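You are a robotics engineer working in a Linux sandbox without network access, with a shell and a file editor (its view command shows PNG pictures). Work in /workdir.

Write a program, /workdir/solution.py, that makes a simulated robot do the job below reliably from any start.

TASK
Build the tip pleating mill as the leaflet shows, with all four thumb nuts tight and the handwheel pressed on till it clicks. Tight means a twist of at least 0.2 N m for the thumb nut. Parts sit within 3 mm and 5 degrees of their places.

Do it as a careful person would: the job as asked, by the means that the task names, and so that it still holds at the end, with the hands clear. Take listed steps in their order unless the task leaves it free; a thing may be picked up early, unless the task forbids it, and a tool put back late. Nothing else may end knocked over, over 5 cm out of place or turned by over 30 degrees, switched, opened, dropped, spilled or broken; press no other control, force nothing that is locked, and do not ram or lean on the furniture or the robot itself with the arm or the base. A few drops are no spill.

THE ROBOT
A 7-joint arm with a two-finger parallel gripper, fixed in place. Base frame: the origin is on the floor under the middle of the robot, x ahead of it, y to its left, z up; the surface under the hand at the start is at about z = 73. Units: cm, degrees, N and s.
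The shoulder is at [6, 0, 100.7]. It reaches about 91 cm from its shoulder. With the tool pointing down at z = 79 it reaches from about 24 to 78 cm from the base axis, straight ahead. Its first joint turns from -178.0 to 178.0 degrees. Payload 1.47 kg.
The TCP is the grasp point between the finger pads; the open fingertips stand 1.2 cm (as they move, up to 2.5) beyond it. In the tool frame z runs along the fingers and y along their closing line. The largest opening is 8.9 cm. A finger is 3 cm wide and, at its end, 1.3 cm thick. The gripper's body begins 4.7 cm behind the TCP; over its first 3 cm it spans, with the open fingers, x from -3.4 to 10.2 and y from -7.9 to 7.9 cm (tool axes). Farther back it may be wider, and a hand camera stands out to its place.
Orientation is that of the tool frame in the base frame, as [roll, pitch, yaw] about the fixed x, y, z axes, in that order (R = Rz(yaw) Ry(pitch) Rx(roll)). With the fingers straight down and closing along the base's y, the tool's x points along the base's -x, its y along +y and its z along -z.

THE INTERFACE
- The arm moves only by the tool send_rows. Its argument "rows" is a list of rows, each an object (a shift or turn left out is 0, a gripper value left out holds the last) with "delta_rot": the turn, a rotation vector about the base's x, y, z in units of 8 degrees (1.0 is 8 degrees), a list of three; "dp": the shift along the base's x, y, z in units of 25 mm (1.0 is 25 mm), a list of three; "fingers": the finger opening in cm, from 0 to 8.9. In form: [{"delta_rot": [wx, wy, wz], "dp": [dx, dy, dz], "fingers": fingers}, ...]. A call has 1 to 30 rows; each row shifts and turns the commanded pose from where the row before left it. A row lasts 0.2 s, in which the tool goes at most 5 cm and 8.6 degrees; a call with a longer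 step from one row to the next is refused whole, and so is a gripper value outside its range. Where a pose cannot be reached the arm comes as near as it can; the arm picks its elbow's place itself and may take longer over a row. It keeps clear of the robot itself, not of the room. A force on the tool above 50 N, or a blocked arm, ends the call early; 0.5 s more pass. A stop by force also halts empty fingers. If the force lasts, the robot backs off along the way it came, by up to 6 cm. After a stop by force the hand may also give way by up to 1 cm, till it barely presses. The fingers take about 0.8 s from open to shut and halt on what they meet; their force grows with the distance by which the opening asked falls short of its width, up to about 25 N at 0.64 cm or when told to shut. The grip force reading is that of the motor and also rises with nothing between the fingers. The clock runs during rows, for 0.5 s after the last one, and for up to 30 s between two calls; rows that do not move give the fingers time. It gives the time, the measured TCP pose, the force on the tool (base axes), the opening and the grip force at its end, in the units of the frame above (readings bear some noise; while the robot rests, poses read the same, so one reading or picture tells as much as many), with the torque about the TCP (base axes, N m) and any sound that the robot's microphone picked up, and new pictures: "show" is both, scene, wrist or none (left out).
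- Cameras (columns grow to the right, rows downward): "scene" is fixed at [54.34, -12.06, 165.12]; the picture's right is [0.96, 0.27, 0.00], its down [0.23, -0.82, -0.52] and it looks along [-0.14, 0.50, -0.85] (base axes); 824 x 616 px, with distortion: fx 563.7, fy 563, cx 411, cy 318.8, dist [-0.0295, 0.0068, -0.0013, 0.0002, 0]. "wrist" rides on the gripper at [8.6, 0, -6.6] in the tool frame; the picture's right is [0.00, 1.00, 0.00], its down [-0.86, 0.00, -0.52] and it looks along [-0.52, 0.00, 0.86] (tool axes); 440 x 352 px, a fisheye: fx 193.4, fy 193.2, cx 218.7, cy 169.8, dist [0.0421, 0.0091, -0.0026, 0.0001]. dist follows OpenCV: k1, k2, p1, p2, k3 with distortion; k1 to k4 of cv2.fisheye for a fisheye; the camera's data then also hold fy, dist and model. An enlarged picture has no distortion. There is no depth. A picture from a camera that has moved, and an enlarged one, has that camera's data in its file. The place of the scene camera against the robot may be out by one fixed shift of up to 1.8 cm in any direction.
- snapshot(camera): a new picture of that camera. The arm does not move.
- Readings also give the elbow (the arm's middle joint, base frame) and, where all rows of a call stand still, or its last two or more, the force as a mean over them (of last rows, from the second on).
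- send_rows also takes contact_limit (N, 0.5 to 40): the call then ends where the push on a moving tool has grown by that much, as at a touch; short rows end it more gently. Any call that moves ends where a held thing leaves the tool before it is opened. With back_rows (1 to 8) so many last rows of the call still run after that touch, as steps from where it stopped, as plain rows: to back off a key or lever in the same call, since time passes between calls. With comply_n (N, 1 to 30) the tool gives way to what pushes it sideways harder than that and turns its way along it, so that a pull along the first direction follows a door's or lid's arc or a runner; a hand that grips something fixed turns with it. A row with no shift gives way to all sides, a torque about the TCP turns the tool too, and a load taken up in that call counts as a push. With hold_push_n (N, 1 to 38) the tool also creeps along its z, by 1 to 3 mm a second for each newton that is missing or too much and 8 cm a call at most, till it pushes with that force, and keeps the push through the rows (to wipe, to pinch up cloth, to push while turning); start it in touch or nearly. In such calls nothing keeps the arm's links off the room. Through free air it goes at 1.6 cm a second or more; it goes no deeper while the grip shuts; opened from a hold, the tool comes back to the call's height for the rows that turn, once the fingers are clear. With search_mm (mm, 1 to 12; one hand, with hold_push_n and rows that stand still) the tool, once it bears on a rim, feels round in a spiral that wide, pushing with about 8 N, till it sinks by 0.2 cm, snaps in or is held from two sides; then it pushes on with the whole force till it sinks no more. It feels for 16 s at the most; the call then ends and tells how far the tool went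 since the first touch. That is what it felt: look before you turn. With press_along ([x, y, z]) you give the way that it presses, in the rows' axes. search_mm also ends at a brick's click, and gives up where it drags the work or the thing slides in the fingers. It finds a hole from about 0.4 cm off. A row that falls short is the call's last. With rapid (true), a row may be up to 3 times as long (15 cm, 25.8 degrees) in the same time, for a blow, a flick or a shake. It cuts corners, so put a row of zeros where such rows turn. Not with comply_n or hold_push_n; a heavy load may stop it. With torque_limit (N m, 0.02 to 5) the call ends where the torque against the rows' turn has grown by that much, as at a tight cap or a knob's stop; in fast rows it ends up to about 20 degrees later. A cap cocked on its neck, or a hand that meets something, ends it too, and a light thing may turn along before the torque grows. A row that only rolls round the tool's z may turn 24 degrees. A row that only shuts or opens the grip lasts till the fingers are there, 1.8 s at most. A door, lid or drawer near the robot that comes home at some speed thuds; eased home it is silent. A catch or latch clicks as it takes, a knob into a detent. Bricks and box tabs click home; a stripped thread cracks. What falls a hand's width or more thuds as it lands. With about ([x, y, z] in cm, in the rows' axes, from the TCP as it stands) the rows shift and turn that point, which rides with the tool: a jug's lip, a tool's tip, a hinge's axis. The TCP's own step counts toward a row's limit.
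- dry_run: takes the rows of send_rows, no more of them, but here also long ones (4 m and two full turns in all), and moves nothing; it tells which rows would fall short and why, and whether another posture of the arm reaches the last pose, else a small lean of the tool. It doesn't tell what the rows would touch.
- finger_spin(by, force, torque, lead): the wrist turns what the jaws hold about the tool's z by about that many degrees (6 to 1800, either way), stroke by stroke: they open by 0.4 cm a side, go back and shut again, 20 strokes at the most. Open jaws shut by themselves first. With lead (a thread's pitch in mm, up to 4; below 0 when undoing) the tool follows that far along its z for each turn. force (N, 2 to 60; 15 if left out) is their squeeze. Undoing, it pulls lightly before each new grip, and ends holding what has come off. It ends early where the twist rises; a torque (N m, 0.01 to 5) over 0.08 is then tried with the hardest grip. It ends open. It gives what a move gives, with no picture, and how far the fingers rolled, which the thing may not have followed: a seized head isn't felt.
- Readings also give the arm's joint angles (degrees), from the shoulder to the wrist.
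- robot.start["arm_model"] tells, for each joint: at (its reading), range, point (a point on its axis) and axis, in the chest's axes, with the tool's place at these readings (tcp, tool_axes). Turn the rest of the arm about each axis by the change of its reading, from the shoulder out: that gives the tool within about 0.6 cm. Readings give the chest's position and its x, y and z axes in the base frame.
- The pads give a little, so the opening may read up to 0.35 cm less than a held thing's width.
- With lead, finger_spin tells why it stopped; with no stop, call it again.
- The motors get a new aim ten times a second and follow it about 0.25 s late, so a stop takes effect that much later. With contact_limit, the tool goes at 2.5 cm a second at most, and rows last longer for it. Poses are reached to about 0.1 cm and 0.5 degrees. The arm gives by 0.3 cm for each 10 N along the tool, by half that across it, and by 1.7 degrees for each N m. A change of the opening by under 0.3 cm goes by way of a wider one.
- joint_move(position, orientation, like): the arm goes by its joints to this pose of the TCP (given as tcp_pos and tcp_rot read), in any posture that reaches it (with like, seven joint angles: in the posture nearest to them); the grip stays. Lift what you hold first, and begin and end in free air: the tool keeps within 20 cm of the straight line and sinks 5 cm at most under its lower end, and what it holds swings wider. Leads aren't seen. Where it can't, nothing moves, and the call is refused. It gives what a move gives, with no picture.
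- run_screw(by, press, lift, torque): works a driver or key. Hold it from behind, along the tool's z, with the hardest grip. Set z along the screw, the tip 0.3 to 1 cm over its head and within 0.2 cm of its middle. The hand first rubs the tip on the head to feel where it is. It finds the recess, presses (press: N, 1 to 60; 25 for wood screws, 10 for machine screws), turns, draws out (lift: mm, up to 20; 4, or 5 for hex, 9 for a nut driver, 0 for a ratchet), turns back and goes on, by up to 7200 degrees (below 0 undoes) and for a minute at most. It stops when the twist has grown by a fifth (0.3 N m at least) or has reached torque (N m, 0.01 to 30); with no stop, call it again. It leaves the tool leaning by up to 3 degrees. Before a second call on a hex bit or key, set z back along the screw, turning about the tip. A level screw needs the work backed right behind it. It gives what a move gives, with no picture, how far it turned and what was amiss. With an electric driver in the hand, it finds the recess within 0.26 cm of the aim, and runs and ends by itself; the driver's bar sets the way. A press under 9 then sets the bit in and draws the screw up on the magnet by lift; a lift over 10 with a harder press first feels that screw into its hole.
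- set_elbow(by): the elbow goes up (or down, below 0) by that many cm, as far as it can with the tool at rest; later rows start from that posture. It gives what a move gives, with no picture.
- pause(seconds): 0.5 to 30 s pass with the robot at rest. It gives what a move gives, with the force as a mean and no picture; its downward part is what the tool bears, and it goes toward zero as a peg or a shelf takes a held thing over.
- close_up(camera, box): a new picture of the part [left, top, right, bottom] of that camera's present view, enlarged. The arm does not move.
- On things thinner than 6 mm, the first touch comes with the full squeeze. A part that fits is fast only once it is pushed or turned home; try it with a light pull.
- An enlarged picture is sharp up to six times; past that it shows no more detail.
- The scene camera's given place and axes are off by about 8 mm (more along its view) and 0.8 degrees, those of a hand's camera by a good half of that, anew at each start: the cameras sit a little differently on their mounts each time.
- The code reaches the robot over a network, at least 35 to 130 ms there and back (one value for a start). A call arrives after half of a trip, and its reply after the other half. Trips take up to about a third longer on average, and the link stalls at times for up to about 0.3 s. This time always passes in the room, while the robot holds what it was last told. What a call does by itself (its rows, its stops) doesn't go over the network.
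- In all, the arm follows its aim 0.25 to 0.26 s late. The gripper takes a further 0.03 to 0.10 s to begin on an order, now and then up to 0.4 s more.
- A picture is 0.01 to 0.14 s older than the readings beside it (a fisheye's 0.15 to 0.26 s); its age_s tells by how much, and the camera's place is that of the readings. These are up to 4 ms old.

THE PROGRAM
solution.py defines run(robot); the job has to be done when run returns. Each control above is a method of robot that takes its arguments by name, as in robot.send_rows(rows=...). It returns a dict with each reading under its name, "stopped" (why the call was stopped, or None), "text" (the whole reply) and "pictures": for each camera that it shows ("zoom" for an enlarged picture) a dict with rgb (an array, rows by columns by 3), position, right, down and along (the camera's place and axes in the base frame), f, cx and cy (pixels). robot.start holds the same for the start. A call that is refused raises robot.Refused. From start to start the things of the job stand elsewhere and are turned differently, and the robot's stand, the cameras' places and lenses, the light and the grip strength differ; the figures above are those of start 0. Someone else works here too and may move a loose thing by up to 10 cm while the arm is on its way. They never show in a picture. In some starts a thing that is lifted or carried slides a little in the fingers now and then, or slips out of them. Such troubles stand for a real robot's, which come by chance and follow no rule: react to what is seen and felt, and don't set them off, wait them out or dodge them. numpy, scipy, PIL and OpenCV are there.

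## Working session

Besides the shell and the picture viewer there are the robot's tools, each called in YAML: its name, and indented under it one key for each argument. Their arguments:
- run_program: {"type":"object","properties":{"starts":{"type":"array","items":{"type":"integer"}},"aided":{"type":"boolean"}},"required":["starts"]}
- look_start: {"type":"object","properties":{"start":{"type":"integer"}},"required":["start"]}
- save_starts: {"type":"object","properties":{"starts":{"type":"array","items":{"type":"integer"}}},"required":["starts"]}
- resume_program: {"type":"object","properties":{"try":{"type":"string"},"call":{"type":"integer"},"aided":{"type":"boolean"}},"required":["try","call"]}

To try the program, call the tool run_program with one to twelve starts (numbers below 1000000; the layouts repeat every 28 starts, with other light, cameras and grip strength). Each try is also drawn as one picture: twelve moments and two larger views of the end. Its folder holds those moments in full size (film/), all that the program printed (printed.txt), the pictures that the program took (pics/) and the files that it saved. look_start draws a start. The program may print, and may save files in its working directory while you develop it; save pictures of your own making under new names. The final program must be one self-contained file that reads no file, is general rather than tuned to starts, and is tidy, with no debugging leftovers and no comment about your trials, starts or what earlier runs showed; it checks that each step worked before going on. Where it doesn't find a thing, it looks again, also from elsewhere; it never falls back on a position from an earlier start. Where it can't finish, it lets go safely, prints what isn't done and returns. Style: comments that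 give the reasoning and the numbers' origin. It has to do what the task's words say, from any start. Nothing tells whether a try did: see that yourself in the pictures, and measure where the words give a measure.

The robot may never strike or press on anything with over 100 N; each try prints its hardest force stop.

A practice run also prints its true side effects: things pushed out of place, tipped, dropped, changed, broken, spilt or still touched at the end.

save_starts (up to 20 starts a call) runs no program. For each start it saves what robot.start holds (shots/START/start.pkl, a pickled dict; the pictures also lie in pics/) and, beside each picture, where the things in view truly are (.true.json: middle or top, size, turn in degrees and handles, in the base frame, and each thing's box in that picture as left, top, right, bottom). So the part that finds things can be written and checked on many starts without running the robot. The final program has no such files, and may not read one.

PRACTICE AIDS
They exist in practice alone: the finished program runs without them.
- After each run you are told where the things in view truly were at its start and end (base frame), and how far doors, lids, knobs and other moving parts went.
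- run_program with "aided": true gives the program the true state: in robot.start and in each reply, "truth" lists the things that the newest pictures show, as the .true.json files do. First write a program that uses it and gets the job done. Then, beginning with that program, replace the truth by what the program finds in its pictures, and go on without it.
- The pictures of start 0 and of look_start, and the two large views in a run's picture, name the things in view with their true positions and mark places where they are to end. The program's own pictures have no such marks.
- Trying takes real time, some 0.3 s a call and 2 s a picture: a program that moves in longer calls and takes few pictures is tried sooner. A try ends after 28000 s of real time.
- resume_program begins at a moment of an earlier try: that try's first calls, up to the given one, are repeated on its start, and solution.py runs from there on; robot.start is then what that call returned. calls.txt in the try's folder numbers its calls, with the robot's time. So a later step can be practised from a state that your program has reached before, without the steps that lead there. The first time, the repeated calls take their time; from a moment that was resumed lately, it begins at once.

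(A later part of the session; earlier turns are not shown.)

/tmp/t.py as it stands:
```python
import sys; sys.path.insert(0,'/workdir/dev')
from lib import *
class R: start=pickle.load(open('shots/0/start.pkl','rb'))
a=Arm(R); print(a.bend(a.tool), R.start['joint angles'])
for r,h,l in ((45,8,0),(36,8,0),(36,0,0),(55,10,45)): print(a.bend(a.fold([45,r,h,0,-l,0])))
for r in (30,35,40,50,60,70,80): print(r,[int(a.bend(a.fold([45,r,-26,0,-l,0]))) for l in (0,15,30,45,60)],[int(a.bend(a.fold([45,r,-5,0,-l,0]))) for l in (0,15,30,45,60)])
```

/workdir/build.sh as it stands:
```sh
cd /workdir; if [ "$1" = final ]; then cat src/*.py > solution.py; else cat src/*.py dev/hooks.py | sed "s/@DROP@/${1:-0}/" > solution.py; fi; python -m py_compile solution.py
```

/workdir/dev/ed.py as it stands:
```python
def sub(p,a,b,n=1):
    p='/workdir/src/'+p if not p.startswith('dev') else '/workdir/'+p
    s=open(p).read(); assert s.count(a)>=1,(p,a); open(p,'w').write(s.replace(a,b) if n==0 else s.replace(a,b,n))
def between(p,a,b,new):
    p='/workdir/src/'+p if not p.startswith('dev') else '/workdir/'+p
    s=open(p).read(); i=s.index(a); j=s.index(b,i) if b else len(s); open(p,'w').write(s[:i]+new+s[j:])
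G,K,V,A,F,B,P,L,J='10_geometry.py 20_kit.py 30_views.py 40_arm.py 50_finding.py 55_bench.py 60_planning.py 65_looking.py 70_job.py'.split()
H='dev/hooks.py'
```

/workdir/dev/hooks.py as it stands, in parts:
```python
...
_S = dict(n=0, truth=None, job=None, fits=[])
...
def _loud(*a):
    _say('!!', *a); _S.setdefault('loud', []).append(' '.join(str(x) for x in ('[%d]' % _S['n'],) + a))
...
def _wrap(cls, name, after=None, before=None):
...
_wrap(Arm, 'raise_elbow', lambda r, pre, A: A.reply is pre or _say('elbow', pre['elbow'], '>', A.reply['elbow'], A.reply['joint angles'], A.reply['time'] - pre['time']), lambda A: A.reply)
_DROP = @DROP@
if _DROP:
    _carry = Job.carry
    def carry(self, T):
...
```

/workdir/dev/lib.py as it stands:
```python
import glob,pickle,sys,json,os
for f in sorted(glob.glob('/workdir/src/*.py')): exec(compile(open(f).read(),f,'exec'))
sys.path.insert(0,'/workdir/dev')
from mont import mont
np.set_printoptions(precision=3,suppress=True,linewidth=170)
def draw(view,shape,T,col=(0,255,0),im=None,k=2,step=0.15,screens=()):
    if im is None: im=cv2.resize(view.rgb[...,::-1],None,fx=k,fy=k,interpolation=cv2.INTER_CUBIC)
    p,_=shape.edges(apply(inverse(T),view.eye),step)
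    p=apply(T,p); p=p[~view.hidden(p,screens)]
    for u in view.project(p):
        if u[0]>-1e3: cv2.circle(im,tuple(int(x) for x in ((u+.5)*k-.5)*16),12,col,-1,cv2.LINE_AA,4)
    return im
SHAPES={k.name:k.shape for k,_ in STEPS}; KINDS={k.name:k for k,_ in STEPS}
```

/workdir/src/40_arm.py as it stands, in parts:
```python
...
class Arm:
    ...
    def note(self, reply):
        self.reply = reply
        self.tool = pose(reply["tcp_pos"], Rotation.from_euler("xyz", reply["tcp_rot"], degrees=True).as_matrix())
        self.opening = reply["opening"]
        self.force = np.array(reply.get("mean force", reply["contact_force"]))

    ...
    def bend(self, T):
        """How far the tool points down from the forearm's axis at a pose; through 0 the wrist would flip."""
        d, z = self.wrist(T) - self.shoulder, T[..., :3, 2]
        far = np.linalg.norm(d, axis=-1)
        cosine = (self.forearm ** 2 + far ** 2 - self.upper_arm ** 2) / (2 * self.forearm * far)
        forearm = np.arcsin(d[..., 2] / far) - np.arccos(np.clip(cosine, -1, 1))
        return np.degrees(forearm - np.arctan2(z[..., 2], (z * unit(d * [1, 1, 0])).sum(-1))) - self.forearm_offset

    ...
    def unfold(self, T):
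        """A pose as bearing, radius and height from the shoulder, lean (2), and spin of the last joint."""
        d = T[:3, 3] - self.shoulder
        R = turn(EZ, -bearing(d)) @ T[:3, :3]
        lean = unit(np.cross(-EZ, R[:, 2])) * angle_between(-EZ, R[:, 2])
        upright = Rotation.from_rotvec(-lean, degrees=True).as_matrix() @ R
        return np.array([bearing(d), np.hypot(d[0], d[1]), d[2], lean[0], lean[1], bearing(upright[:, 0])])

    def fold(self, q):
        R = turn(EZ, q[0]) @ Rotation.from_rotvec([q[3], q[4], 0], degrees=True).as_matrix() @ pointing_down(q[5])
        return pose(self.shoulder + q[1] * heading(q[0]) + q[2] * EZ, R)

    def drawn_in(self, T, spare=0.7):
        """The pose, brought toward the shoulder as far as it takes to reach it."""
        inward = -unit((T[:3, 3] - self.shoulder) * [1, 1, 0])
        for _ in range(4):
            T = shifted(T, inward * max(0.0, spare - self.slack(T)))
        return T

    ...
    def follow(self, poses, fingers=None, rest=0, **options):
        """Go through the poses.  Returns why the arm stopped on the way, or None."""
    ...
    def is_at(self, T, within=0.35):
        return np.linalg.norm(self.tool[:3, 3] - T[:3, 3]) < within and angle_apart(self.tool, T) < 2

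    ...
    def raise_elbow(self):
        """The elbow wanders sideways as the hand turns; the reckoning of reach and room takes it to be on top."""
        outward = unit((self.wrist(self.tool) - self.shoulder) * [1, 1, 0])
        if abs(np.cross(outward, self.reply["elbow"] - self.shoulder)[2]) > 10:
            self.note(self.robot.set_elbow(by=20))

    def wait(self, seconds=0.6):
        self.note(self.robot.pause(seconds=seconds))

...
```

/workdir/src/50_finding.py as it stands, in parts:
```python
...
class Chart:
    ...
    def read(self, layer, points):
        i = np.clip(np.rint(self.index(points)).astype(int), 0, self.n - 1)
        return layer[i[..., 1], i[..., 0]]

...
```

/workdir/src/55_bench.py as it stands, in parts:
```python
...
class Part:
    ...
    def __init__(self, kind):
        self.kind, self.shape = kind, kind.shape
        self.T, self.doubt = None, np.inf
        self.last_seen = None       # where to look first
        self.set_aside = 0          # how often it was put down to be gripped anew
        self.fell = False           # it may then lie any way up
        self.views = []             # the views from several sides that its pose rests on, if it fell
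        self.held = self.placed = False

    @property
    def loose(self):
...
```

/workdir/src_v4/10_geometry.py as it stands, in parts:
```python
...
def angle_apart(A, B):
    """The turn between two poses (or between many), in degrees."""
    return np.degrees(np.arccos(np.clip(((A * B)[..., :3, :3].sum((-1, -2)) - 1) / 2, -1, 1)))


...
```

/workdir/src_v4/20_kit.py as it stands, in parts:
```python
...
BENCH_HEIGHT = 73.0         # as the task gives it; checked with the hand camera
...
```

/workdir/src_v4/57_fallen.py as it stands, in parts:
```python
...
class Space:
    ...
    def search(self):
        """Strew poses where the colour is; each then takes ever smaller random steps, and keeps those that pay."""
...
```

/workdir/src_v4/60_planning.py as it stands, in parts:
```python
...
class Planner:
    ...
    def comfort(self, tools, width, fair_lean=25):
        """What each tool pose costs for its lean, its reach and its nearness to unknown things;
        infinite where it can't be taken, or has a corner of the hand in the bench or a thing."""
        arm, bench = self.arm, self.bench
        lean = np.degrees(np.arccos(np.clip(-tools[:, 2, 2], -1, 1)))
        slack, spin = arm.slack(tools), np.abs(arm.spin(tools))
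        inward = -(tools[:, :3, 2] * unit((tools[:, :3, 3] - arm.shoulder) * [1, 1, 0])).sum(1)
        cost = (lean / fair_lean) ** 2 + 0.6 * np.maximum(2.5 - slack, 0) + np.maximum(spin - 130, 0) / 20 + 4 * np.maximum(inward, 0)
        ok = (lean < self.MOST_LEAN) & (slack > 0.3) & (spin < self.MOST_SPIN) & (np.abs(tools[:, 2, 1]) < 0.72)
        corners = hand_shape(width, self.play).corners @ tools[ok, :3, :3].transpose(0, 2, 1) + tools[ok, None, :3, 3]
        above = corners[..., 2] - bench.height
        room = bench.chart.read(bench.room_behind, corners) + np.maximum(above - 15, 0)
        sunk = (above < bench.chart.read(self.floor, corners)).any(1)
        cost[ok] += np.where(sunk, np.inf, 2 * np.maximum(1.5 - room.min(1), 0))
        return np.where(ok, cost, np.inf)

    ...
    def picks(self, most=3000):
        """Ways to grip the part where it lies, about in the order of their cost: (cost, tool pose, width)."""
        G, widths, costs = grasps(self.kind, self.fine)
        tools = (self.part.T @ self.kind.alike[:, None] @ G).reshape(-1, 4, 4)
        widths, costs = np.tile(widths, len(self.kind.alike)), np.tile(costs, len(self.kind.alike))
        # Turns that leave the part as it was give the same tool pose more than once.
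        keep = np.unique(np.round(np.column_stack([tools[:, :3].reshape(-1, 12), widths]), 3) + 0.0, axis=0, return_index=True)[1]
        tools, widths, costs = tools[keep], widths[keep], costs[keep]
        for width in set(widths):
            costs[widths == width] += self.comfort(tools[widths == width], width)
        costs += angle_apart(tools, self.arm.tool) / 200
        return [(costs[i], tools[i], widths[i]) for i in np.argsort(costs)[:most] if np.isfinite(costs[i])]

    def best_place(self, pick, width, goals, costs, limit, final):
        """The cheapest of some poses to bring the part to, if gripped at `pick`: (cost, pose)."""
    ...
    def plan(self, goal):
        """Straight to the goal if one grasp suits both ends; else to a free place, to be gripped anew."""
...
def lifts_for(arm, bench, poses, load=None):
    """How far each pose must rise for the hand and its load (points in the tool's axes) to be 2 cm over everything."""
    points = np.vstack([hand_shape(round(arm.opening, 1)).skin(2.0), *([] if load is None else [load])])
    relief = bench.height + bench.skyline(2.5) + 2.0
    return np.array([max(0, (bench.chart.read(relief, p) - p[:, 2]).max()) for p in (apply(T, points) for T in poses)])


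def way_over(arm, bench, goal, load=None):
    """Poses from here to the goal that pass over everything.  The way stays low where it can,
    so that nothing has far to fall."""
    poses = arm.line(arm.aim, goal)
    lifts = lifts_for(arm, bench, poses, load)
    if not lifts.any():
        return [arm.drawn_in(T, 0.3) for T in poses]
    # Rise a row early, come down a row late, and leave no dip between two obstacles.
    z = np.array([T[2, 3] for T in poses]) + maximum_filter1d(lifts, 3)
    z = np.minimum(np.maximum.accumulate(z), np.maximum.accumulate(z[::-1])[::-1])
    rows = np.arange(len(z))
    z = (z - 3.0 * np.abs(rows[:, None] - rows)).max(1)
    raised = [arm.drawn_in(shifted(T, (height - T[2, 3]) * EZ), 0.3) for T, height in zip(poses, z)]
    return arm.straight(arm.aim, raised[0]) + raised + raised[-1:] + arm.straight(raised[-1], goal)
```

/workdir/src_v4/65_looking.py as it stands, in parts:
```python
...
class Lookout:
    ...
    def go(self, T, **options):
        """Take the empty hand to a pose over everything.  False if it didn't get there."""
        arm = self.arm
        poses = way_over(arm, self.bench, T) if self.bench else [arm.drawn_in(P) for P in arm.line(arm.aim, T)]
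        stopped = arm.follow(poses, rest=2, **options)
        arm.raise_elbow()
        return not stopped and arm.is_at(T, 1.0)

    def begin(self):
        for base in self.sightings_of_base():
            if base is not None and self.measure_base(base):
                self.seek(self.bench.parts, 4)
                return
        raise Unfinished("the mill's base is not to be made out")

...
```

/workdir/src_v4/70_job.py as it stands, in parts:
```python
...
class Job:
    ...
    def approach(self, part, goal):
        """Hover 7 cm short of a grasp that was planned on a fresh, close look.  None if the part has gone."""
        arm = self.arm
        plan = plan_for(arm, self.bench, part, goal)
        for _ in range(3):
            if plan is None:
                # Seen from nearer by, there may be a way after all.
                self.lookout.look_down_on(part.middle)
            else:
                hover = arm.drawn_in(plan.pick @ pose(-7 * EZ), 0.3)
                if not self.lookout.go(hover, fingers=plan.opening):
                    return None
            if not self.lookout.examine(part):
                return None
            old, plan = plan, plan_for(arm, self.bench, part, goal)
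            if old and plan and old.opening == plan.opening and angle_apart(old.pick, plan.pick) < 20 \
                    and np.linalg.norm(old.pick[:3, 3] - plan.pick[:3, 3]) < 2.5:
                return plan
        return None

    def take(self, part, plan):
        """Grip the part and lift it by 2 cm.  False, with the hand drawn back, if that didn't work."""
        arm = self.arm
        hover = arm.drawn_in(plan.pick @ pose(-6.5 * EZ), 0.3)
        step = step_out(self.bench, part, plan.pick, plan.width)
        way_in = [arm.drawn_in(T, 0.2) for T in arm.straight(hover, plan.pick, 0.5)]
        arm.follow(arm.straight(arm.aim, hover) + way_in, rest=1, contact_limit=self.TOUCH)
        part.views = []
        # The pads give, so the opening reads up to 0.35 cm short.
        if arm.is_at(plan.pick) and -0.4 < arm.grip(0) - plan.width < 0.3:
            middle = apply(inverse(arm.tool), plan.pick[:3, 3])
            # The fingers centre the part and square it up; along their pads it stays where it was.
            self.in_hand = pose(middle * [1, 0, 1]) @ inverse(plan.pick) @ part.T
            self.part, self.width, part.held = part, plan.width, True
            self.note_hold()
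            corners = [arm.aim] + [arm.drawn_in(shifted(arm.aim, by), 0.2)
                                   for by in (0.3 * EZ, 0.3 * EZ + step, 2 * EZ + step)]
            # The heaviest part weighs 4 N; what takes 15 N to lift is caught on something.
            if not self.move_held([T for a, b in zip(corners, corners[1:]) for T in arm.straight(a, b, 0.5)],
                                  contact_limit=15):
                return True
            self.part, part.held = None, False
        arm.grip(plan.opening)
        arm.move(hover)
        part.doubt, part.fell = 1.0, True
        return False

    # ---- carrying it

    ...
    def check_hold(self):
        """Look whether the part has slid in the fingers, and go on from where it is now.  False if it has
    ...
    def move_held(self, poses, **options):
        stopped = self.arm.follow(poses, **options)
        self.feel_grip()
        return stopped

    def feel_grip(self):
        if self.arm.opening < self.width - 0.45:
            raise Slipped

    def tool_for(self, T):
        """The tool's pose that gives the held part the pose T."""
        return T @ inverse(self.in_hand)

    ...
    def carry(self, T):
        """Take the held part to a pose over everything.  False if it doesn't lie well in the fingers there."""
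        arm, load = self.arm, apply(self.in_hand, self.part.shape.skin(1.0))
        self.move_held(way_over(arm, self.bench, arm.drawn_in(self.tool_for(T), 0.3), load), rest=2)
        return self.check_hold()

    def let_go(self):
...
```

```bash
cd /workdir && grep -H " take " runs/01[6-9]_*/log.txt runs/02[0-3]_*/log.txt | python3 -c "
import sys,re
n=0
for l in sys.stdin:
    m=re.search(r'J7 (-?\d+)/(-?\d+)',l)
    if m:
        n+=1
        if abs(int(m[1])-int(m[2]))>50: print(l.strip()[:110])
print(n)"; grep -H "at its end" runs/01[6-9]_*/log.txt runs/02[0-3]_*/log.txt | grep -v 023_start62 | cut -c1-190
```

```text
runs/023_start62/log.txt:[201 480s] take thumb nut True o 2.54 J7 153/16 off [-0.06 -0.    2.02]
runs/023_start62/log.txt:[223 678s] take thumb nut True o 2.54 J7 55/-96 off [ 0.06 -0.01  2.01]
runs/023_start62/log.txt:[246 870s] take thumb nut True o 2.56 J7 122/-30 off [0.02 0.01 2.02]
751
```

```bash
cd /workdir && cat > /tmp/ed1.py <<'E'
exec(open('/workdir/dev/ed.py').read())
sub(A,'''    def wait(self, seconds=0.6):''','''    def is_twisted(self):
        """Has the wrist come out flipped, which costs it much of its reach, or has a joint met its end?"""
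        return self.reply["joint angles"][5] < 0 < self.bend(self.tool) - 20 or "at its end" in self.reply["text"]

    def untwist(self):
        """Go by the joints into the plain posture: elbow on top, and the hand 35 cm over the bench."""
        azimuth = self.unfold(self.tool)[0]
        T = self.fold([azimuth, 42, 8, 0, 0, 0])
        orientation = Rotation.from_matrix(T[:3, :3]).as_euler("xyz", degrees=True)
        with contextlib.suppress(self.robot.Refused):
            self.note(self.robot.joint_move(position=T[:3, 3].tolist(), orientation=orientation.tolist(),
                                            like=[azimuth, -10, 0, 110, 0, 80, 0]))
            self.aim = self.tool.copy()

    def wait(self, seconds=0.6):''')
sub(P,'''    lifts = lifts_for(arm, bench, poses, load)
    if not lifts.any():
''','''    lifts = lifts_for(arm, bench, poses, load) if bench else np.zeros(1)
    if not lifts.any():
''')
open('/workdir/src/'+P,'a').write('''

def travel(arm, bench, goal, load=None, **options):
    """Go to a pose over everything, and once more if the arm had to be untwisted.  False if it didn't get there."""
    stopped = arm.follow(way_over(arm, bench, goal, load), rest=2, **options)
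    if not stopped and arm.is_twisted():
        # Leaning outward, even a flipped wrist can rise; the joints' way needs free air round it.
        azimuth, *_, spin = arm.unfold(arm.tool)
        stopped = arm.follow(way_over(arm, bench, arm.fold([azimuth, 45, 6, 0, -20, spin]), load))
        if not stopped and arm.tool[2, 3] > BENCH_HEIGHT + 25:
            arm.untwist()
            stopped = arm.reply["stopped"] or arm.follow(way_over(arm, bench, goal, load), rest=2, **options)
    return not stopped and arm.is_at(goal, 1.0)
''')
between(L,"        arm = self.arm\n        poses = way_over(arm, self.bench, T) if self.bench","    def begin(self):",'''        arrived = travel(self.arm, self.bench, T, **options)
        self.arm.raise_elbow()
        return arrived

''')
sub(J,'''        self.move_held(way_over(arm, self.bench, arm.drawn_in(self.tool_for(T), 0.3), load), rest=2)
        return self.check_hold()
''','''        arrived = travel(arm, self.bench, arm.drawn_in(self.tool_for(T), 0.3), load)
        self.feel_grip()
        return self.check_hold() and arrived
''')
sub(J,'''"""Take the held part to a pose over everything.  False if it doesn't lie well in the fingers there."""''','''"""Take the held part to a pose over everything.  False unless it gets there, lying well in the fingers."""''')
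sub(J,'''                if not self.lookout.go(hover, fingers=plan.opening):
                    return None
''','''                if not self.lookout.go(hover, fingers=plan.opening):
                    part.shunned.append(plan.pick)
                    return None
''')
sub(J,'''        part.doubt, part.fell = 1.0, True
        return False
''','''        part.doubt, part.fell = 1.0, True
        part.shunned.append(plan.pick)
        return False
''')
sub(B,'''        self.held = self.placed = False

    @property''','''        self.shunned = []           # the tool's poses at which taking it has failed
        self.held = self.placed = False

    @property''')
sub(P,'''        costs += angle_apart(tools, self.arm.tool) / 200
''','''        costs += angle_apart(tools, self.arm.tool) / 200
        for T in self.part.shunned:
            costs += 3 * ((angle_apart(tools, T) < 25) & (np.linalg.norm(tools[:, :3, 3] - T[:3, 3], axis=1) < 2))
''')
sub(P,'''        cost = (lean / fair_lean) ** 2 + 0.6 * np.maximum(2.5 - slack, 0) + np.maximum(spin - 130, 0) / 20 + 4 * np.maximum(inward, 0)
''','''        cost = ((lean / fair_lean) ** 2 + 0.6 * np.maximum(2.5 - slack, 0) + 4 * np.maximum(inward, 0)
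                + np.maximum(spin - 130, 0) / 20 + np.clip(15 - arm.bend(tools), 0, 15) / 10)
''')
sub(H,"_DROP = @DROP@","_wrap(Arm, 'untwist', lambda r, pre, A: _loud('UNTWIST', pre, '>', A.reply['joint angles']), lambda A: A.reply['joint angles'])\n_DROP = @DROP@")
E
python3 /tmp/ed1.py; sh build.sh; python3 /tmp/t.py | head -3
```

```text
89.27652942004511 [91.7, 8.3, 2.0, 82.5, -0.2, 89.2, -86.4]
82.17117793251329
83.20139728206367
```

```bash
cd /workdir && cat > /tmp/ed1.py <<'E'
exec(open('/workdir/dev/ed.py').read())
sub(H,"if _DROP:\n",'''if _DROP < 0:
    _DROP = 0; _travel = travel
    def travel(arm, bench, goal, load=None, **o):
        _S['tr'] = _S.get('tr', 0) + 1
        if bench and _S['tr'] % 11 == 0:
            az, *_, spin = arm.unfold(arm.tool); T = arm.fold([az, 45, 6, 0, -20, 0])
            arm.follow(way_over(arm, bench, T, load))
            try:
                arm.note(arm.robot.joint_move(position=T[:3, 3].tolist(), orientation=Rotation.from_matrix(T[:3, :3]).as_euler('xyz', degrees=True).tolist(), like=[az, 0, 0, 100, -170, -60, 160])); arm.aim = arm.tool.copy()
                _loud('FORCED FLIP', load is not None, arm.reply['joint angles'])
            except arm.robot.Refused as e: _loud('flip refused', e)
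        return _travel(arm, bench, goal, load, **o)
if _DROP:
''')
E
python3 /tmp/ed1.py; sh build.sh -1
```

```text
(no output)
```

run_program:
  starts: [70,62,94,131,85,147,87,100,89,187]
  aided: true

```text
start 70: the program ran to its end; ended at 1446 s after 373 calls; force stops 0; side effects: none; picture: runs/030_start70/film.png
truly, at the start (base frame, cm): brown bearing block middle [27.1, 49.3, 73.7], turned 60.0 degrees; brown bearing block middle [49.8, 48.4, 73.7], turned 68.0 degrees; white bearing block middle [39.6, 54.4, 74.5], turned -172.0 degrees; white bearing block middle [59.3, 45.1, 74.5], turned -56.0 degrees; blue bearing block middle [32.6, 33.4, 74.0], turned 86.0 degrees; blue bearing block middle [35.1, 45.9, 74.0], turned -26.0 degrees; steel roller middle [66.8, 17.9, 75.3], turned 45.0 degrees; brass roller middle [69.9, 23.3, 75.3], turned 45.0 degrees; feed guide middle [52.1, 13.7, 74.0], turned 68.0 degrees; catch tray middle [35.3, 20.9, 74.5], turned 137.0 degrees; handwheel middle [78.1, 14.0, 76.3], turned -135.0 degrees; thumb nut middle [79.3, 24.4, 73.7], turned 93.0 degrees; thumb nut middle [40.2, 14.9, 73.7], turned 14.0 degrees; thumb nut middle [59.8, -0.1, 73.7], turned -7.0 degrees; thumb nut middle [76.2, 2.8, 73.7], turned 129.0 degrees
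truly, at the end (base frame, cm): brown bearing block middle [43.4, 32.9, 77.3], turned -45.0 degrees; brown bearing block middle [51.4, 25.0, 77.3], turned -45.0 degrees; white bearing block middle [51.3, 25.1, 79.6], turned 135.0 degrees; white bearing block middle [43.4, 33.0, 79.6], turned -45.0 degrees; blue bearing block middle [43.4, 32.9, 82.1], turned -45.0 degrees; blue bearing block middle [51.4, 25.0, 82.1], turned -45.0 degrees; steel roller middle [48.4, 28.0, 78.1], turned 45.0 degrees; brass roller middle [47.4, 29.0, 81.1], turned 45.0 degrees; feed guide middle [42.9, 24.6, 80.0], turned -45.0 degrees; catch tray middle [52.4, 34.0, 75.7], turned 135.0 degrees; handwheel middle [54.2, 22.2, 78.1], turned -135.0 degrees; thumb nut middle [53.3, 27.0, 83.8], turned 101.0 degrees; thumb nut middle [45.4, 34.9, 83.8], turned 5.0 degrees; thumb nut middle [41.4, 31.0, 83.8], turned -24.0 degrees; thumb nut middle [49.4, 23.1, 83.8], turned 118.0 degrees
[161] UNTWIST [55.6, 8.6, -38.1, 90.4, -172.4, -62.8, 105.6] > [23.5, -11.4, -0.5, 109.4, -0.3, 81.9, 0.4]
[212] hold thumb nut SLID sup 0.72/0.72 d [-0.11  0.01 -0.3 ] rot 0.0 true-est [0.09 0.17 0.15] tilt 1
[217] felt thumb nut [' [-0.07, -0.09, -0.67]'] stopped in row 5: it sank and bears agai
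[238] hold thumb nut SLID sup 0.71/0.71 d [-0.06 -0.   -0.21] rot 0.0 true-est [0.11 0.06 0.04] tilt 1
[250] flip refused it found no way there; nothing moved
[318] hold handwheel SLID sup 0.70/0.71 d [-0.03  0.    0.17] rot -0.0 true-est [-0.06  0.03  0.04] tilt 89
[354] FORCED FLIP False [59.6, 7.5, -26.5, 90.5, -175.1, -62.7, 175.9]
[357] UNTWIST [48.8, 8.5, -38.8, 90.8, -172.3, -62.8, 30.8] > [18.3, -11.3, -2.4, 109.2, -0.7, 82.1, 0.4]
steps 15 calls 373 real 1677 cpu 124

start 62: the program ran to its end; ended at 1283 s after 303 calls; force stops 0; side effects: none; picture: runs/030_start62/film.png
truly, at the start (base frame, cm): brown bearing block middle [24.4, 33.3, 73.7], turned -5.0 degrees; brown bearing block middle [34.1, 60.6, 73.7], turned -125.0 degrees; white bearing block middle [31.4, 53.8, 74.5], turned -92.0 degrees; white bearing block middle [12.9, 51.6, 74.5], turned -55.0 degrees; blue bearing block middle [28.6, 65.4, 74.0], turned 127.0 degrees; blue bearing block middle [34.5, 41.3, 74.0], turned -10.0 degrees; steel roller middle [65.4, 19.9, 75.3], turned 43.0 degrees; brass roller middle [68.7, 25.1, 75.3], turned 43.0 degrees; feed guide middle [45.6, 13.9, 74.0], turned -129.0 degrees; catch tray middle [26.9, 44.3, 74.5], turned 38.0 degrees; handwheel middle [76.5, 15.5, 76.3], turned -137.0 degrees; thumb nut middle [65.5, 37.8, 73.7], turned -175.0 degrees; thumb nut middle [49.5, 20.0, 73.7], turned 164.0 degrees; thumb nut middle [30.6, 25.8, 73.7], turned 24.0 degrees; thumb nut middle [54.4, 28.2, 73.7], turned -70.0 degrees; roller board middle [69.0, 20.6, 73.6], turned -47.0 degrees
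truly, at the end (base frame, cm): brown bearing block middle [39.9, 36.5, 77.3], turned -45.0 degrees; brown bearing block middle [47.8, 28.6, 77.3], turned -45.0 degrees; white bearing block middle [39.8, 36.5, 79.6], turned 135.0 degrees; white bearing block middle [47.8, 28.6, 79.6], turned 135.0 degrees; blue bearing block middle [47.8, 28.6, 82.1], turned 135.0 degrees; blue bearing block middle [39.9, 36.4, 82.1], turned -45.0 degrees; steel roller middle [44.9, 31.5, 78.1], turned 45.0 degrees; brass roller middle [43.9, 32.5, 81.1], turned 45.0 degrees; feed guide middle [39.5, 28.1, 80.0], turned -45.0 degrees; catch tray middle [48.9, 37.6, 75.7], turned -45.0 degrees; handwheel middle [50.7, 25.8, 78.1], turned -135.0 degrees; thumb nut middle [45.8, 26.6, 83.8], turned 170.0 degrees; thumb nut middle [49.8, 30.6, 83.8], turned 134.0 degrees; thumb nut middle [37.9, 34.5, 83.8], turned -4.0 degrees; thumb nut middle [41.9, 38.5, 83.8], turned -88.0 degrees
[88] survey wrist thumb[ -3. -15.]>[ -5. -14.] missing - 0.4s
[94] make_out white block sup 0.65/0.65 4 [-35.4  -8.7   0. ] rest 0 tilt 0 true-est [0.08 0.06 0.  ] tilt 0
[125] FORCED FLIP False [64.7, 7.7, -27.5, 90.4, -175.1, -62.8, 175.9]
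[128] UNTWIST [99.6, 54.0, -111.3, 97.7, -113.8, -89.6, 172.4] > [47.0, -11.2, -3.7, 109.2, -0.6, 82.1, 0.5]
[130] confirm brass roller True 2 sup 0.50 [ 0.1  -0.01 -0.09] true-est [ 0.11 -0.07  0.  ] tilt 90
[229] FORCED FLIP False [69.4, 7.5, -25.6, 90.6, -175.1, -62.8, 175.7]
[233] UNTWIST [97.5, 54.7, -111.6, 97.8, -113.2, -90.2, 169.2] > [43.8, -11.4, -2.5, 109.4, -0.3, 81.9, 0.1]
[268] felt handwheel [': [-0.74, 0.82, -0.03]'] stopped in row 5: it sank and bears agai
steps 15 calls 303 real 1562 cpu 77

start 94: the program ran to its end; ended at 1235 s after 298 calls; force stops 0; side effects: none; picture: runs/030_start94/film.png
truly, at the start (base frame, cm): brown bearing block middle [54.3, 47.6, 73.7], turned -159.0 degrees; brown bearing block middle [27.2, 69.5, 73.7], turned -95.0 degrees; white bearing block middle [21.5, 42.0, 74.5], turned -12.0 degrees; white bearing block middle [30.9, 42.7, 74.5], turned -35.0 degrees; blue bearing block middle [21.9, 55.5, 74.0], turned -89.0 degrees; blue bearing block middle [15.3, 69.1, 74.0], turned 89.0 degrees; steel roller middle [57.1, 22.9, 75.3], turned 53.0 degrees; brass roller middle [59.4, 28.6, 75.3], turned 53.0 degrees; feed guide middle [68.9, 3.4, 74.0], turned 64.0 degrees; catch tray middle [38.1, 53.6, 74.5], turned -168.0 degrees; handwheel middle [68.8, 20.6, 76.3], turned -127.0 degrees; thumb nut middle [52.9, 15.4, 73.7], turned -37.0 degrees; thumb nut middle [55.0, 9.2, 73.7], turned -170.0 degrees; thumb nut middle [47.7, 18.1, 73.7], turned 149.0 degrees; thumb nut middle [63.1, 37.5, 73.7], turned 158.0 degrees
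truly, at the end (base frame, cm): brown bearing block middle [36.4, 40.1, 77.3], turned 135.0 degrees; brown bearing block middle [44.3, 32.1, 77.3], turned -45.0 degrees; white bearing block middle [44.3, 32.1, 79.6], turned -45.0 degrees; white bearing block middle [36.4, 40.0, 79.6], turned -45.0 degrees; blue bearing block middle [36.4, 40.0, 82.1], turned -45.0 degrees; blue bearing block middle [44.3, 32.1, 82.1], turned 135.0 degrees; steel roller middle [41.3, 35.0, 78.1], turned 45.0 degrees; brass roller middle [40.4, 36.0, 81.1], turned 45.0 degrees; feed guide middle [36.0, 31.7, 80.0], turned -45.0 degrees; catch tray middle [45.4, 41.2, 75.7], turned 135.0 degrees; handwheel middle [47.0, 29.3, 78.1], turned -135.0 degrees; thumb nut middle [34.4, 38.0, 83.8], turned -38.0 degrees; thumb nut middle [42.3, 30.1, 83.8], turned 143.0 degrees; thumb nut middle [46.2, 34.1, 83.8], turned 171.0 degrees; thumb nut middle [38.3, 42.0, 83.8], turned 147.0 degrees
[51] flip refused it found no way there; nothing moved
[128] FORCED FLIP False [72.9, 7.9, -30.8, 90.4, -174.1, -62.9, 175.2]
[131] UNTWIST [121.1, 52.7, -110.3, 97.3, -114.9, -88.5, 172.0] > [65.4, -11.5, -1.2, 109.5, -0.2, 81.8, 0.1]
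[236] flip refused it found no way there; nothing moved
steps 15 calls 298 real 1490 cpu 74

start 131: the program ran to its end; ended at 1215 s after 302 calls; force stops 0; side effects: none; picture: runs/030_start131/film.png
truly, at the start (base frame, cm): brown bearing block middle [21.7, 40.8, 73.7], turned -151.0 degrees; brown bearing block middle [9.5, 64.3, 73.7], turned 138.0 degrees; white bearing block middle [36.5, 49.7, 74.5], turned 7.0 degrees; white bearing block middle [48.6, 48.9, 74.5], turned -48.0 degrees; blue bearing block middle [21.1, 60.3, 74.0], turned 127.0 degrees; blue bearing block middle [33.7, 61.9, 74.0], turned -4.0 degrees; steel roller middle [60.9, 23.5, 75.3], turned 46.0 degrees; brass roller middle [64.0, 28.9, 75.3], turned 46.0 degrees; feed guide middle [77.1, 33.6, 74.0], turned 47.0 degrees; catch tray middle [25.1, 47.0, 74.5], turned 137.0 degrees; handwheel middle [72.3, 19.7, 76.3], turned -134.0 degrees; thumb nut middle [32.9, 23.1, 73.7], turned 79.0 degrees; thumb nut middle [44.1, 22.1, 73.7], turned -159.0 degrees; thumb nut middle [28.5, 29.6, 73.7], turned -33.0 degrees; thumb nut middle [53.7, 22.0, 73.7], turned -138.0 degrees
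truly, at the end (base frame, cm): brown bearing block middle [36.3, 40.0, 77.3], turned 135.0 degrees; brown bearing block middle [44.2, 32.1, 77.3], turned 135.0 degrees; white bearing block middle [36.3, 40.0, 79.6], turned -45.0 degrees; white bearing block middle [44.3, 32.1, 79.6], turned -45.0 degrees; blue bearing block middle [44.3, 32.0, 82.1], turned 135.0 degrees; blue bearing block middle [36.3, 40.0, 82.1], turned -45.0 degrees; steel roller middle [41.3, 35.0, 78.1], turned 45.0 degrees; brass roller middle [40.2, 36.1, 81.1], turned 45.0 degrees; feed guide middle [36.0, 31.7, 80.0], turned -45.0 degrees; catch tray middle [45.5, 41.1, 75.7], turned 135.0 degrees; handwheel middle [47.0, 29.3, 78.1], turned -135.0 degrees; thumb nut middle [34.4, 38.0, 83.8], turned 35.0 degrees; thumb nut middle [46.2, 34.1, 83.8], turned -175.0 degrees; thumb nut middle [38.3, 42.0, 83.8], turned -49.0 degrees; thumb nut middle [42.3, 30.1, 83.8], turned -151.0 degrees
[61] FORCED FLIP False [73.4, 7.7, -30.8, 90.8, -174.3, -62.6, 175.2]
[64] UNTWIST [93.3, 8.9, -42.2, 90.0, -171.5, -63.6, 136.2] > [59.6, -11.6, -2.1, 109.7, -0.5, 81.7, 0.5]
[145] flip refused it found no way there; nothing moved
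[174] felt thumb nut ['h: [-0.1, -0.1, -0.67]'] stopped in row 5: it sank and bears agai
[257] hold catch tray SLID sup 0.56/0.63 d [0.27 0.03 0.08] rot 3.2 true-est [-0.14 -0.14 -0.18] tilt 2
[263] felt catch tray [': [0.27, -0.06, -0.52]'] stopped in row 5: it sank and bears agai
[271] FORCED FLIP False [73.9, 7.9, -31.8, 90.6, -174.2, -62.8, 175.3]
[274] UNTWIST [93.4, 23.4, -86.8, 92.7, -147.0, -68.3, 138.7] > [32.5, -11.2, -1.9, 109.1, -0.3, 82.2, 0.5]
steps 15 calls 302 real 1507 cpu 64

start 85: the program ran to its end; ended at 1316 s after 333 calls; force stops 0; side effects: none; picture: runs/030_start85/film.png
truly, at the start (base frame, cm): brown bearing block middle [58.1, 48.0, 73.7], turned -137.0 degrees; brown bearing block middle [50.4, 22.8, 73.7], turned -104.0 degrees; white bearing block middle [61.0, 33.4, 74.5], turned 91.0 degrees; white bearing block middle [44.7, 34.5, 74.5], turned -95.0 degrees; blue bearing block middle [61.8, 23.3, 74.0], turned 158.0 degrees; blue bearing block middle [30.3, 28.7, 74.0], turned -30.0 degrees; steel roller middle [50.8, -11.7, 75.3], turned 4.0 degrees; brass roller middle [56.7, -9.8, 75.3], turned 4.0 degrees; feed guide middle [39.8, -16.9, 74.0], turned 38.0 degrees; catch tray middle [39.7, 19.9, 74.5], turned 67.0 degrees; handwheel middle [56.7, -22.2, 76.3], turned -176.0 degrees; thumb nut middle [35.1, -8.3, 73.7], turned 92.0 degrees; thumb nut middle [70.1, -29.6, 73.7], turned -73.0 degrees; thumb nut middle [63.9, -29.3, 73.7], turned 31.0 degrees; thumb nut middle [63.4, 2.2, 73.7], turned 162.0 degrees
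truly, at the end (base frame, cm): brown bearing block middle [44.0, 1.4, 77.3], turned 90.0 degrees; brown bearing block middle [44.1, 12.6, 77.3], turned -90.0 degrees; white bearing block middle [44.0, 1.4, 79.6], turned 90.0 degrees; white bearing block middle [44.1, 12.6, 79.6], turned -90.0 degrees; blue bearing block middle [44.0, 12.5, 82.1], turned 90.0 degrees; blue bearing block middle [44.0, 1.4, 82.1], turned -90.0 degrees; steel roller middle [44.0, 5.5, 78.1], turned 0.0 degrees; brass roller middle [44.0, 7.0, 81.1], turned 0.0 degrees; feed guide middle [37.8, 7.0, 80.0], turned -90.0 degrees; catch tray middle [51.2, 7.0, 75.7], turned -90.0 degrees; handwheel middle [44.0, -2.6, 78.1], turned 180.0 degrees; thumb nut middle [46.8, 1.4, 83.8], turned 83.0 degrees; thumb nut middle [41.2, 1.4, 83.8], turned -135.0 degrees; thumb nut middle [41.2, 12.6, 83.8], turned 18.0 degrees; thumb nut middle [46.8, 12.6, 83.8], turned 120.0 degrees; roller board middle [54.0, -13.5, 73.6], turned -86.0 degrees
[57] examine brown block False
[84] make_out brown block sup 0.63/0.63 4 [-39.8   2.4   0. ] rest 0 tilt 0 true-est [ 0.06  0.08 -0.05] tilt 0
[84] examine brown block False
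[93] flip refused it found no way there; nothing moved
[175] FORCED FLIP False [43.7, 7.8, -28.8, 90.4, -175.0, -62.9, 176.2]
[178] UNTWIST [71.0, 8.2, -25.3, 89.4, -174.9, -63.5, 75.0] > [50.4, -11.2, -1.0, 109.2, -0.2, 82.2, 0.1]
[194] survey wrist thumb[38. 21.]>[36. 20.] thumb[38. 27.]>[36. 26.] missing - 0.5s
[291] flip refused it found no way there; nothing moved
steps 15 calls 333 real 1643 cpu 97

start 147: the program ran to its end; ended at 1620 s after 423 calls; force stops 0; side effects: none; picture: runs/030_start147/film.png
truly, at the start (base frame, cm): brown bearing block middle [32.5, 15.1, 73.7], turned -139.0 degrees; brown bearing block middle [21.8, 32.8, 73.7], turned 47.0 degrees; white bearing block middle [9.6, 39.0, 74.5], turned 156.0 degrees; white bearing block middle [20.1, 48.4, 74.5], turned 44.0 degrees; blue bearing block middle [45.8, 46.9, 74.0], turned -61.0 degrees; blue bearing block middle [6.9, 52.8, 74.0], turned 26.0 degrees; steel roller middle [63.4, 15.6, 75.3], turned 41.0 degrees; brass roller middle [66.9, 20.7, 75.3], turned 41.0 degrees; feed guide middle [63.7, -3.3, 74.0], turned -75.0 degrees; catch tray middle [26.6, 56.0, 74.5], turned -141.0 degrees; handwheel middle [74.3, 10.8, 76.3], turned -139.0 degrees; thumb nut middle [41.2, 10.9, 73.7], turned 140.0 degrees; thumb nut middle [51.9, 5.9, 73.7], turned -23.0 degrees; thumb nut middle [30.4, 39.9, 73.7], turned -26.0 degrees; thumb nut middle [67.9, 31.2, 73.7], turned -149.0 degrees
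truly, at the end (base frame, cm): brown bearing block middle [44.3, 25.1, 77.3], turned 135.0 degrees; brown bearing block middle [36.3, 33.0, 77.3], turned 135.0 degrees; white bearing block middle [44.3, 25.1, 79.6], turned 135.0 degrees; white bearing block middle [36.3, 33.0, 79.6], turned -45.0 degrees; blue bearing block middle [36.4, 33.0, 82.1], turned -45.0 degrees; blue bearing block middle [44.3, 25.1, 82.1], turned -45.0 degrees; steel roller middle [41.3, 28.0, 78.1], turned 45.0 degrees; brass roller middle [40.3, 29.0, 81.1], turned 45.0 degrees; feed guide middle [35.9, 24.7, 80.0], turned -45.0 degrees; catch tray middle [45.3, 34.1, 75.7], turned 135.0 degrees; handwheel middle [47.1, 22.3, 78.1], turned -135.0 degrees; thumb nut middle [46.2, 27.0, 83.8], turned 115.0 degrees; thumb nut middle [34.4, 31.0, 83.8], turned -119.0 degrees; thumb nut middle [38.3, 34.9, 83.8], turned -54.0 degrees; thumb nut middle [42.3, 23.1, 83.8], turned -158.0 degrees
[351] examine feed guide False
[357] take feed guide False o 2.13 J7 -20/-19 off [0.05 0.06 6.58]
[372] make_out feed guide sup 0.65/0.65 4 [ 0.1 -5.9  6.2] rest 0 tilt 19 true-est [ 0.04 -0.11  0.  ] tilt 18
[372] examine feed guide False
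[394] FORCED FLIP False [90.9, 7.5, -25.0, 90.3, -175.5, -62.9, 176.3]
[397] UNTWIST [129.6, 29.8, -92.0, 93.0, -139.6, -71.6, 168.2] > [70.2, -11.1, -2.4, 109.1, -0.6, 82.1, 0.4]
[406] make_out feed guide sup 0.63/0.63 4 [-20.5  -1.8   0. ] rest 0 tilt 0 true-est [ 0.05 -0.04 -0.04] tilt 0
[406] examine feed guide False
steps 15 calls 423 real 1936 cpu 214

start 87: the program ran to its end; ended at 1272 s after 319 calls; force stops 0; side effects: none; picture: runs/030_start87/film.png
truly, at the start (base frame, cm): brown bearing block middle [13.0, 53.0, 73.7], turned 159.0 degrees; brown bearing block middle [22.7, 66.7, 73.7], turned 30.0 degrees; white bearing block middle [18.4, 45.3, 74.5], turned -154.0 degrees; white bearing block middle [35.6, 77.8, 74.5], turned 23.0 degrees; blue bearing block middle [7.2, 64.5, 74.0], turned -29.0 degrees; blue bearing block middle [34.7, 57.8, 74.0], turned -104.0 degrees; steel roller middle [55.9, 32.1, 75.3], turned 61.0 degrees; brass roller middle [57.3, 38.1, 75.3], turned 61.0 degrees; feed guide middle [56.2, 15.1, 74.0], turned -141.0 degrees; catch tray middle [46.8, 53.2, 74.5], turned 37.0 degrees; handwheel middle [67.9, 31.4, 76.3], turned -119.0 degrees; thumb nut middle [32.7, 50.4, 73.7], turned 30.0 degrees; thumb nut middle [27.5, 29.0, 73.7], turned -71.0 degrees; thumb nut middle [78.4, 23.8, 73.7], turned -178.0 degrees; thumb nut middle [39.8, 28.6, 73.7], turned -133.0 degrees
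truly, at the end (base frame, cm): brown bearing block middle [32.8, 43.6, 77.3], turned 135.0 degrees; brown bearing block middle [40.7, 35.7, 77.3], turned -45.0 degrees; white bearing block middle [32.8, 43.6, 79.6], turned -45.0 degrees; white bearing block middle [40.7, 35.7, 79.6], turned -45.0 degrees; blue bearing block middle [40.7, 35.7, 82.1], turned -45.0 degrees; blue bearing block middle [32.8, 43.6, 82.1], turned -45.0 degrees; steel roller middle [37.8, 38.5, 78.1], turned 45.0 degrees; brass roller middle [36.8, 39.6, 81.1], turned 45.0 degrees; feed guide middle [32.4, 35.3, 80.0], turned -45.0 degrees; catch tray middle [41.8, 44.8, 75.7], turned 135.0 degrees; handwheel middle [43.6, 32.8, 78.1], turned -135.0 degrees; thumb nut middle [34.8, 45.5, 83.8], turned 0.0 degrees; thumb nut middle [30.8, 41.6, 83.8], turned -92.0 degrees; thumb nut middle [38.7, 33.7, 83.8], turned -175.0 degrees; thumb nut middle [42.7, 37.6, 83.8], turned -156.0 degrees
[117] FORCED FLIP False [73.4, 8.0, -31.6, 90.4, -174.2, -62.9, 175.1]
[120] UNTWIST [97.9, 52.0, -110.0, 97.9, -115.3, -87.9, 163.9] > [36.4, -11.6, 3.7, 109.6, 0.5, 81.8, -0.3]
[122] survey wrist thumb[  1. -14.]>[ -0. -16.] missing - 0.5s
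[168] HOLD UNSEEN thumb nut sup 0.39/0.41 d [0.01 0.   0.1 ] rot -0.0
[208] survey wrist thumb[ -0. -16.]>[  1. -14.] missing - 0.5s
[211] FORCED FLIP False [78.7, 7.4, -25.8, 90.7, -175.5, -62.7, 176.3]
[214] UNTWIST [117.5, 29.2, -93.4, 94.0, -140.2, -71.0, 160.9] > [55.8, -11.3, -2.1, 109.2, -0.5, 82.2, 0.4]
[310] flip refused it found no way there; nothing moved
steps 15 calls 319 real 1436 cpu 86

start 100: the program ran to its end; ended at 1264 s after 312 calls; force stops 0; side effects: none; picture: runs/030_start100/film.png
truly, at the start (base frame, cm): brown bearing block middle [48.6, 22.1, 73.7], turned -176.0 degrees; brown bearing block middle [10.6, 61.6, 73.7], turned 147.0 degrees; white bearing block middle [31.1, 79.0, 74.5], turned 40.0 degrees; white bearing block middle [31.2, 65.6, 74.5], turned -75.0 degrees; blue bearing block middle [26.1, 58.4, 74.0], turned 47.0 degrees; blue bearing block middle [56.8, 52.1, 74.0], turned 150.0 degrees; steel roller middle [66.3, 26.4, 75.3], turned 48.0 degrees; brass roller middle [69.1, 31.9, 75.3], turned 48.0 degrees; feed guide middle [65.9, 11.7, 74.0], turned 39.0 degrees; catch tray middle [45.6, 59.9, 74.5], turned -153.0 degrees; handwheel middle [77.8, 23.1, 76.3], turned -132.0 degrees; thumb nut middle [55.0, 17.0, 73.7], turned -139.0 degrees; thumb nut middle [29.6, 45.3, 73.7], turned -164.0 degrees; thumb nut middle [36.0, 50.0, 73.7], turned -77.0 degrees; thumb nut middle [83.8, 30.6, 73.7], turned 81.0 degrees
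truly, at the end (base frame, cm): brown bearing block middle [39.9, 43.6, 77.3], turned -45.0 degrees; brown bearing block middle [47.8, 35.6, 77.3], turned 134.0 degrees; white bearing block middle [47.8, 35.6, 79.6], turned 135.0 degrees; white bearing block middle [39.9, 43.6, 79.6], turned -45.0 degrees; blue bearing block middle [47.8, 35.7, 82.1], turned 135.0 degrees; blue bearing block middle [39.9, 43.6, 82.1], turned 135.0 degrees; steel roller middle [45.0, 38.5, 78.1], turned 45.0 degrees; brass roller middle [43.8, 39.6, 81.1], turned 45.0 degrees; feed guide middle [39.4, 35.3, 80.0], turned -45.0 degrees; catch tray middle [48.9, 44.7, 75.7], turned -45.0 degrees; handwheel middle [50.7, 32.7, 78.1], turned -135.0 degrees; thumb nut middle [49.8, 37.6, 83.8], turned -112.0 degrees; thumb nut middle [37.9, 41.6, 83.8], turned -167.0 degrees; thumb nut middle [41.9, 45.5, 83.8], turned -99.0 degrees; thumb nut middle [45.8, 33.7, 83.8], turned 106.0 degrees
[58] FORCED FLIP False [73.3, 8.0, -31.4, 90.3, -174.0, -62.9, 175.0]
[61] UNTWIST [116.7, 50.7, -108.3, 95.9, -116.6, -87.3, 158.4] > [62.2, -11.2, -2.2, 109.1, -0.3, 82.1, 0.1]
[143] flip refused it found no way there; nothing moved
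[164] felt thumb nut [' [-0.03, -0.08, -0.66]'] stopped in row 5: it sank and bears agai
[258] FORCED FLIP False [68.1, 8.3, -32.1, 90.1, -173.9, -63.1, 175.1]
[261] UNTWIST [56.1, 7.6, -37.1, 91.1, -173.4, -62.8, 98.0] > [56.1, 7.6, -37.1, 91.1, -173.4, -62.8, 98.0]
[262] GO FAILED [27.92  1.12 20.28] [34.47 10.5  11.24] [21.5, 64.7, -28.8, 22.9, -147.1, -79.9, 68.3]
[265] UNTWIST [66.4, 11.6, -56.9, 90.6, -166.0, -63.6, 72.1] > [22.7, -11.5, -3.1, 109.5, -0.4, 81.9, 0.4]
steps 15 calls 312 real 1457 cpu 71

start 89: the program ran to its end; ended at 1203 s after 291 calls; force stops 0; side effects: none; picture: runs/030_start89/film.png
truly, at the start (base frame, cm): brown bearing block middle [27.4, 25.3, 73.7], turned -90.0 degrees; brown bearing block middle [26.5, 34.5, 73.7], turned 120.0 degrees; white bearing block middle [36.7, 45.7, 74.5], turned 17.0 degrees; white bearing block middle [48.5, 45.3, 74.5], turned 74.0 degrees; blue bearing block middle [39.2, 59.1, 74.0], turned 163.0 degrees; blue bearing block middle [56.8, 38.2, 74.0], turned -83.0 degrees; steel roller middle [57.9, 6.6, 75.3], turned 40.0 degrees; brass roller middle [61.5, 11.7, 75.3], turned 40.0 degrees; feed guide middle [87.2, 17.9, 74.0], turned 164.0 degrees; catch tray middle [16.2, 40.3, 74.5], turned 81.0 degrees; handwheel middle [68.9, 1.7, 76.3], turned -140.0 degrees; thumb nut middle [51.1, -1.8, 73.7], turned -38.0 degrees; thumb nut middle [67.6, -10.5, 73.7], turned -78.0 degrees; thumb nut middle [63.8, 28.4, 73.7], turned 145.0 degrees; thumb nut middle [39.5, 30.3, 73.7], turned 30.0 degrees; roller board middle [61.6, 7.1, 73.6], turned -50.0 degrees
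truly, at the end (base frame, cm): brown bearing block middle [43.4, 25.9, 77.3], turned -45.0 degrees; brown bearing block middle [51.3, 17.9, 77.3], turned 135.0 degrees; white bearing block middle [51.4, 18.0, 79.6], turned -45.0 degrees; white bearing block middle [43.4, 26.0, 79.6], turned 135.0 degrees; blue bearing block middle [51.3, 17.9, 82.1], turned 135.0 degrees; blue bearing block middle [43.5, 25.9, 82.1], turned -45.0 degrees; steel roller middle [48.3, 20.9, 78.1], turned 45.0 degrees; brass roller middle [47.3, 22.0, 81.1], turned 45.0 degrees; feed guide middle [43.0, 17.6, 80.0], turned -45.0 degrees; catch tray middle [52.4, 27.1, 75.7], turned 135.0 degrees; handwheel middle [54.1, 15.2, 78.1], turned -135.0 degrees; thumb nut middle [41.4, 23.9, 83.8], turned -80.0 degrees; thumb nut middle [49.4, 16.0, 83.8], turned -117.0 degrees; thumb nut middle [53.3, 20.0, 83.8], turned 119.0 degrees; thumb nut middle [45.4, 27.9, 83.8], turned 6.0 degrees; roller board middle [61.6, 7.1, 73.6], turned -50.0 degrees
[57] FORCED FLIP False [56.2, 8.1, -32.6, 90.2, -173.6, -63.1, 174.4]
[60] UNTWIST [98.5, 50.4, -109.5, 97.6, -117.1, -86.8, 165.9] > [42.1, -11.1, -1.8, 108.9, -0.3, 82.2, 0.3]
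[144] flip refused it found no way there; nothing moved
[259] FORCED FLIP False [59.3, 8.3, -33.5, 90.1, -173.6, -63.2, 174.8]
[262] UNTWIST [75.4, 50.0, -108.7, 97.2, -116.8, -86.5, 151.9] > [19.2, -11.5, -1.5, 109.4, -0.3, 81.9, 0.3]
steps 15 calls 291 real 1344 cpu 65

start 187: the program ran to its end; ended at 1214 s after 299 calls; force stops 0; side effects: none; picture: runs/030_start187/film.png
truly, at the start (base frame, cm): brown bearing block middle [21.7, 40.8, 73.7], turned -151.0 degrees; brown bearing block middle [9.5, 64.3, 73.7], turned 138.0 degrees; white bearing block middle [36.5, 49.7, 74.5], turned 7.0 degrees; white bearing block middle [48.6, 48.9, 74.5], turned -48.0 degrees; blue bearing block middle [21.1, 60.3, 74.0], turned 127.0 degrees; blue bearing block middle [33.7, 61.9, 74.0], turned -4.0 degrees; steel roller middle [60.9, 23.5, 75.3], turned 46.0 degrees; brass roller middle [64.0, 28.9, 75.3], turned 46.0 degrees; feed guide middle [77.1, 33.6, 74.0], turned 47.0 degrees; catch tray middle [25.1, 47.0, 74.5], turned 137.0 degrees; handwheel middle [72.3, 19.7, 76.3], turned -134.0 degrees; thumb nut middle [32.9, 23.1, 73.7], turned 79.0 degrees; thumb nut middle [44.1, 22.1, 73.7], turned -159.0 degrees; thumb nut middle [28.5, 29.6, 73.7], turned -33.0 degrees; thumb nut middle [53.7, 22.0, 73.7], turned -138.0 degrees; roller board middle [64.5, 24.4, 73.6], turned -44.0 degrees
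truly, at the end (base frame, cm): brown bearing block middle [36.4, 40.0, 77.3], turned 135.0 degrees; brown bearing block middle [44.2, 32.2, 77.3], turned 135.0 degrees; white bearing block middle [36.3, 40.0, 79.6], turned -45.0 degrees; white bearing block middle [44.3, 32.1, 79.6], turned -45.0 degrees; blue bearing block middle [44.3, 32.2, 82.1], turned 135.0 degrees; blue bearing block middle [36.3, 40.0, 82.1], turned -45.0 degrees; steel roller middle [41.4, 35.0, 78.1], turned 45.0 degrees; brass roller middle [40.2, 36.1, 81.1], turned 45.0 degrees; feed guide middle [36.0, 31.7, 80.0], turned -45.0 degrees; catch tray middle [45.5, 41.2, 75.7], turned 135.0 degrees; handwheel middle [47.1, 29.3, 78.1], turned -135.0 degrees; thumb nut middle [34.4, 38.0, 83.8], turned 37.0 degrees; thumb nut middle [46.2, 34.1, 83.8], turned -174.0 degrees; thumb nut middle [38.3, 42.0, 83.8], turned -54.0 degrees; thumb nut middle [42.3, 30.1, 83.8], turned -150.0 degrees
[57] FORCED FLIP False [71.4, 7.7, -28.4, 90.4, -174.9, -62.9, 175.6]
[60] UNTWIST [102.7, 10.7, -53.6, 90.2, -167.6, -63.7, 133.4] > [52.1, -11.3, 5.0, 109.3, 1.0, 82.1, -0.9]
[141] flip refused it found no way there; nothing moved
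[253] FORCED FLIP False [58.3, 7.5, -26.7, 90.5, -175.2, -62.8, 176.0]
[256] UNTWIST [130.8, 31.0, -94.1, 93.5, -138.0, -72.5, 166.9] > [70.6, -11.3, -2.5, 109.2, -0.3, 82.2, 0.3]
steps 15 calls 299 real 1492 cpu 66
```

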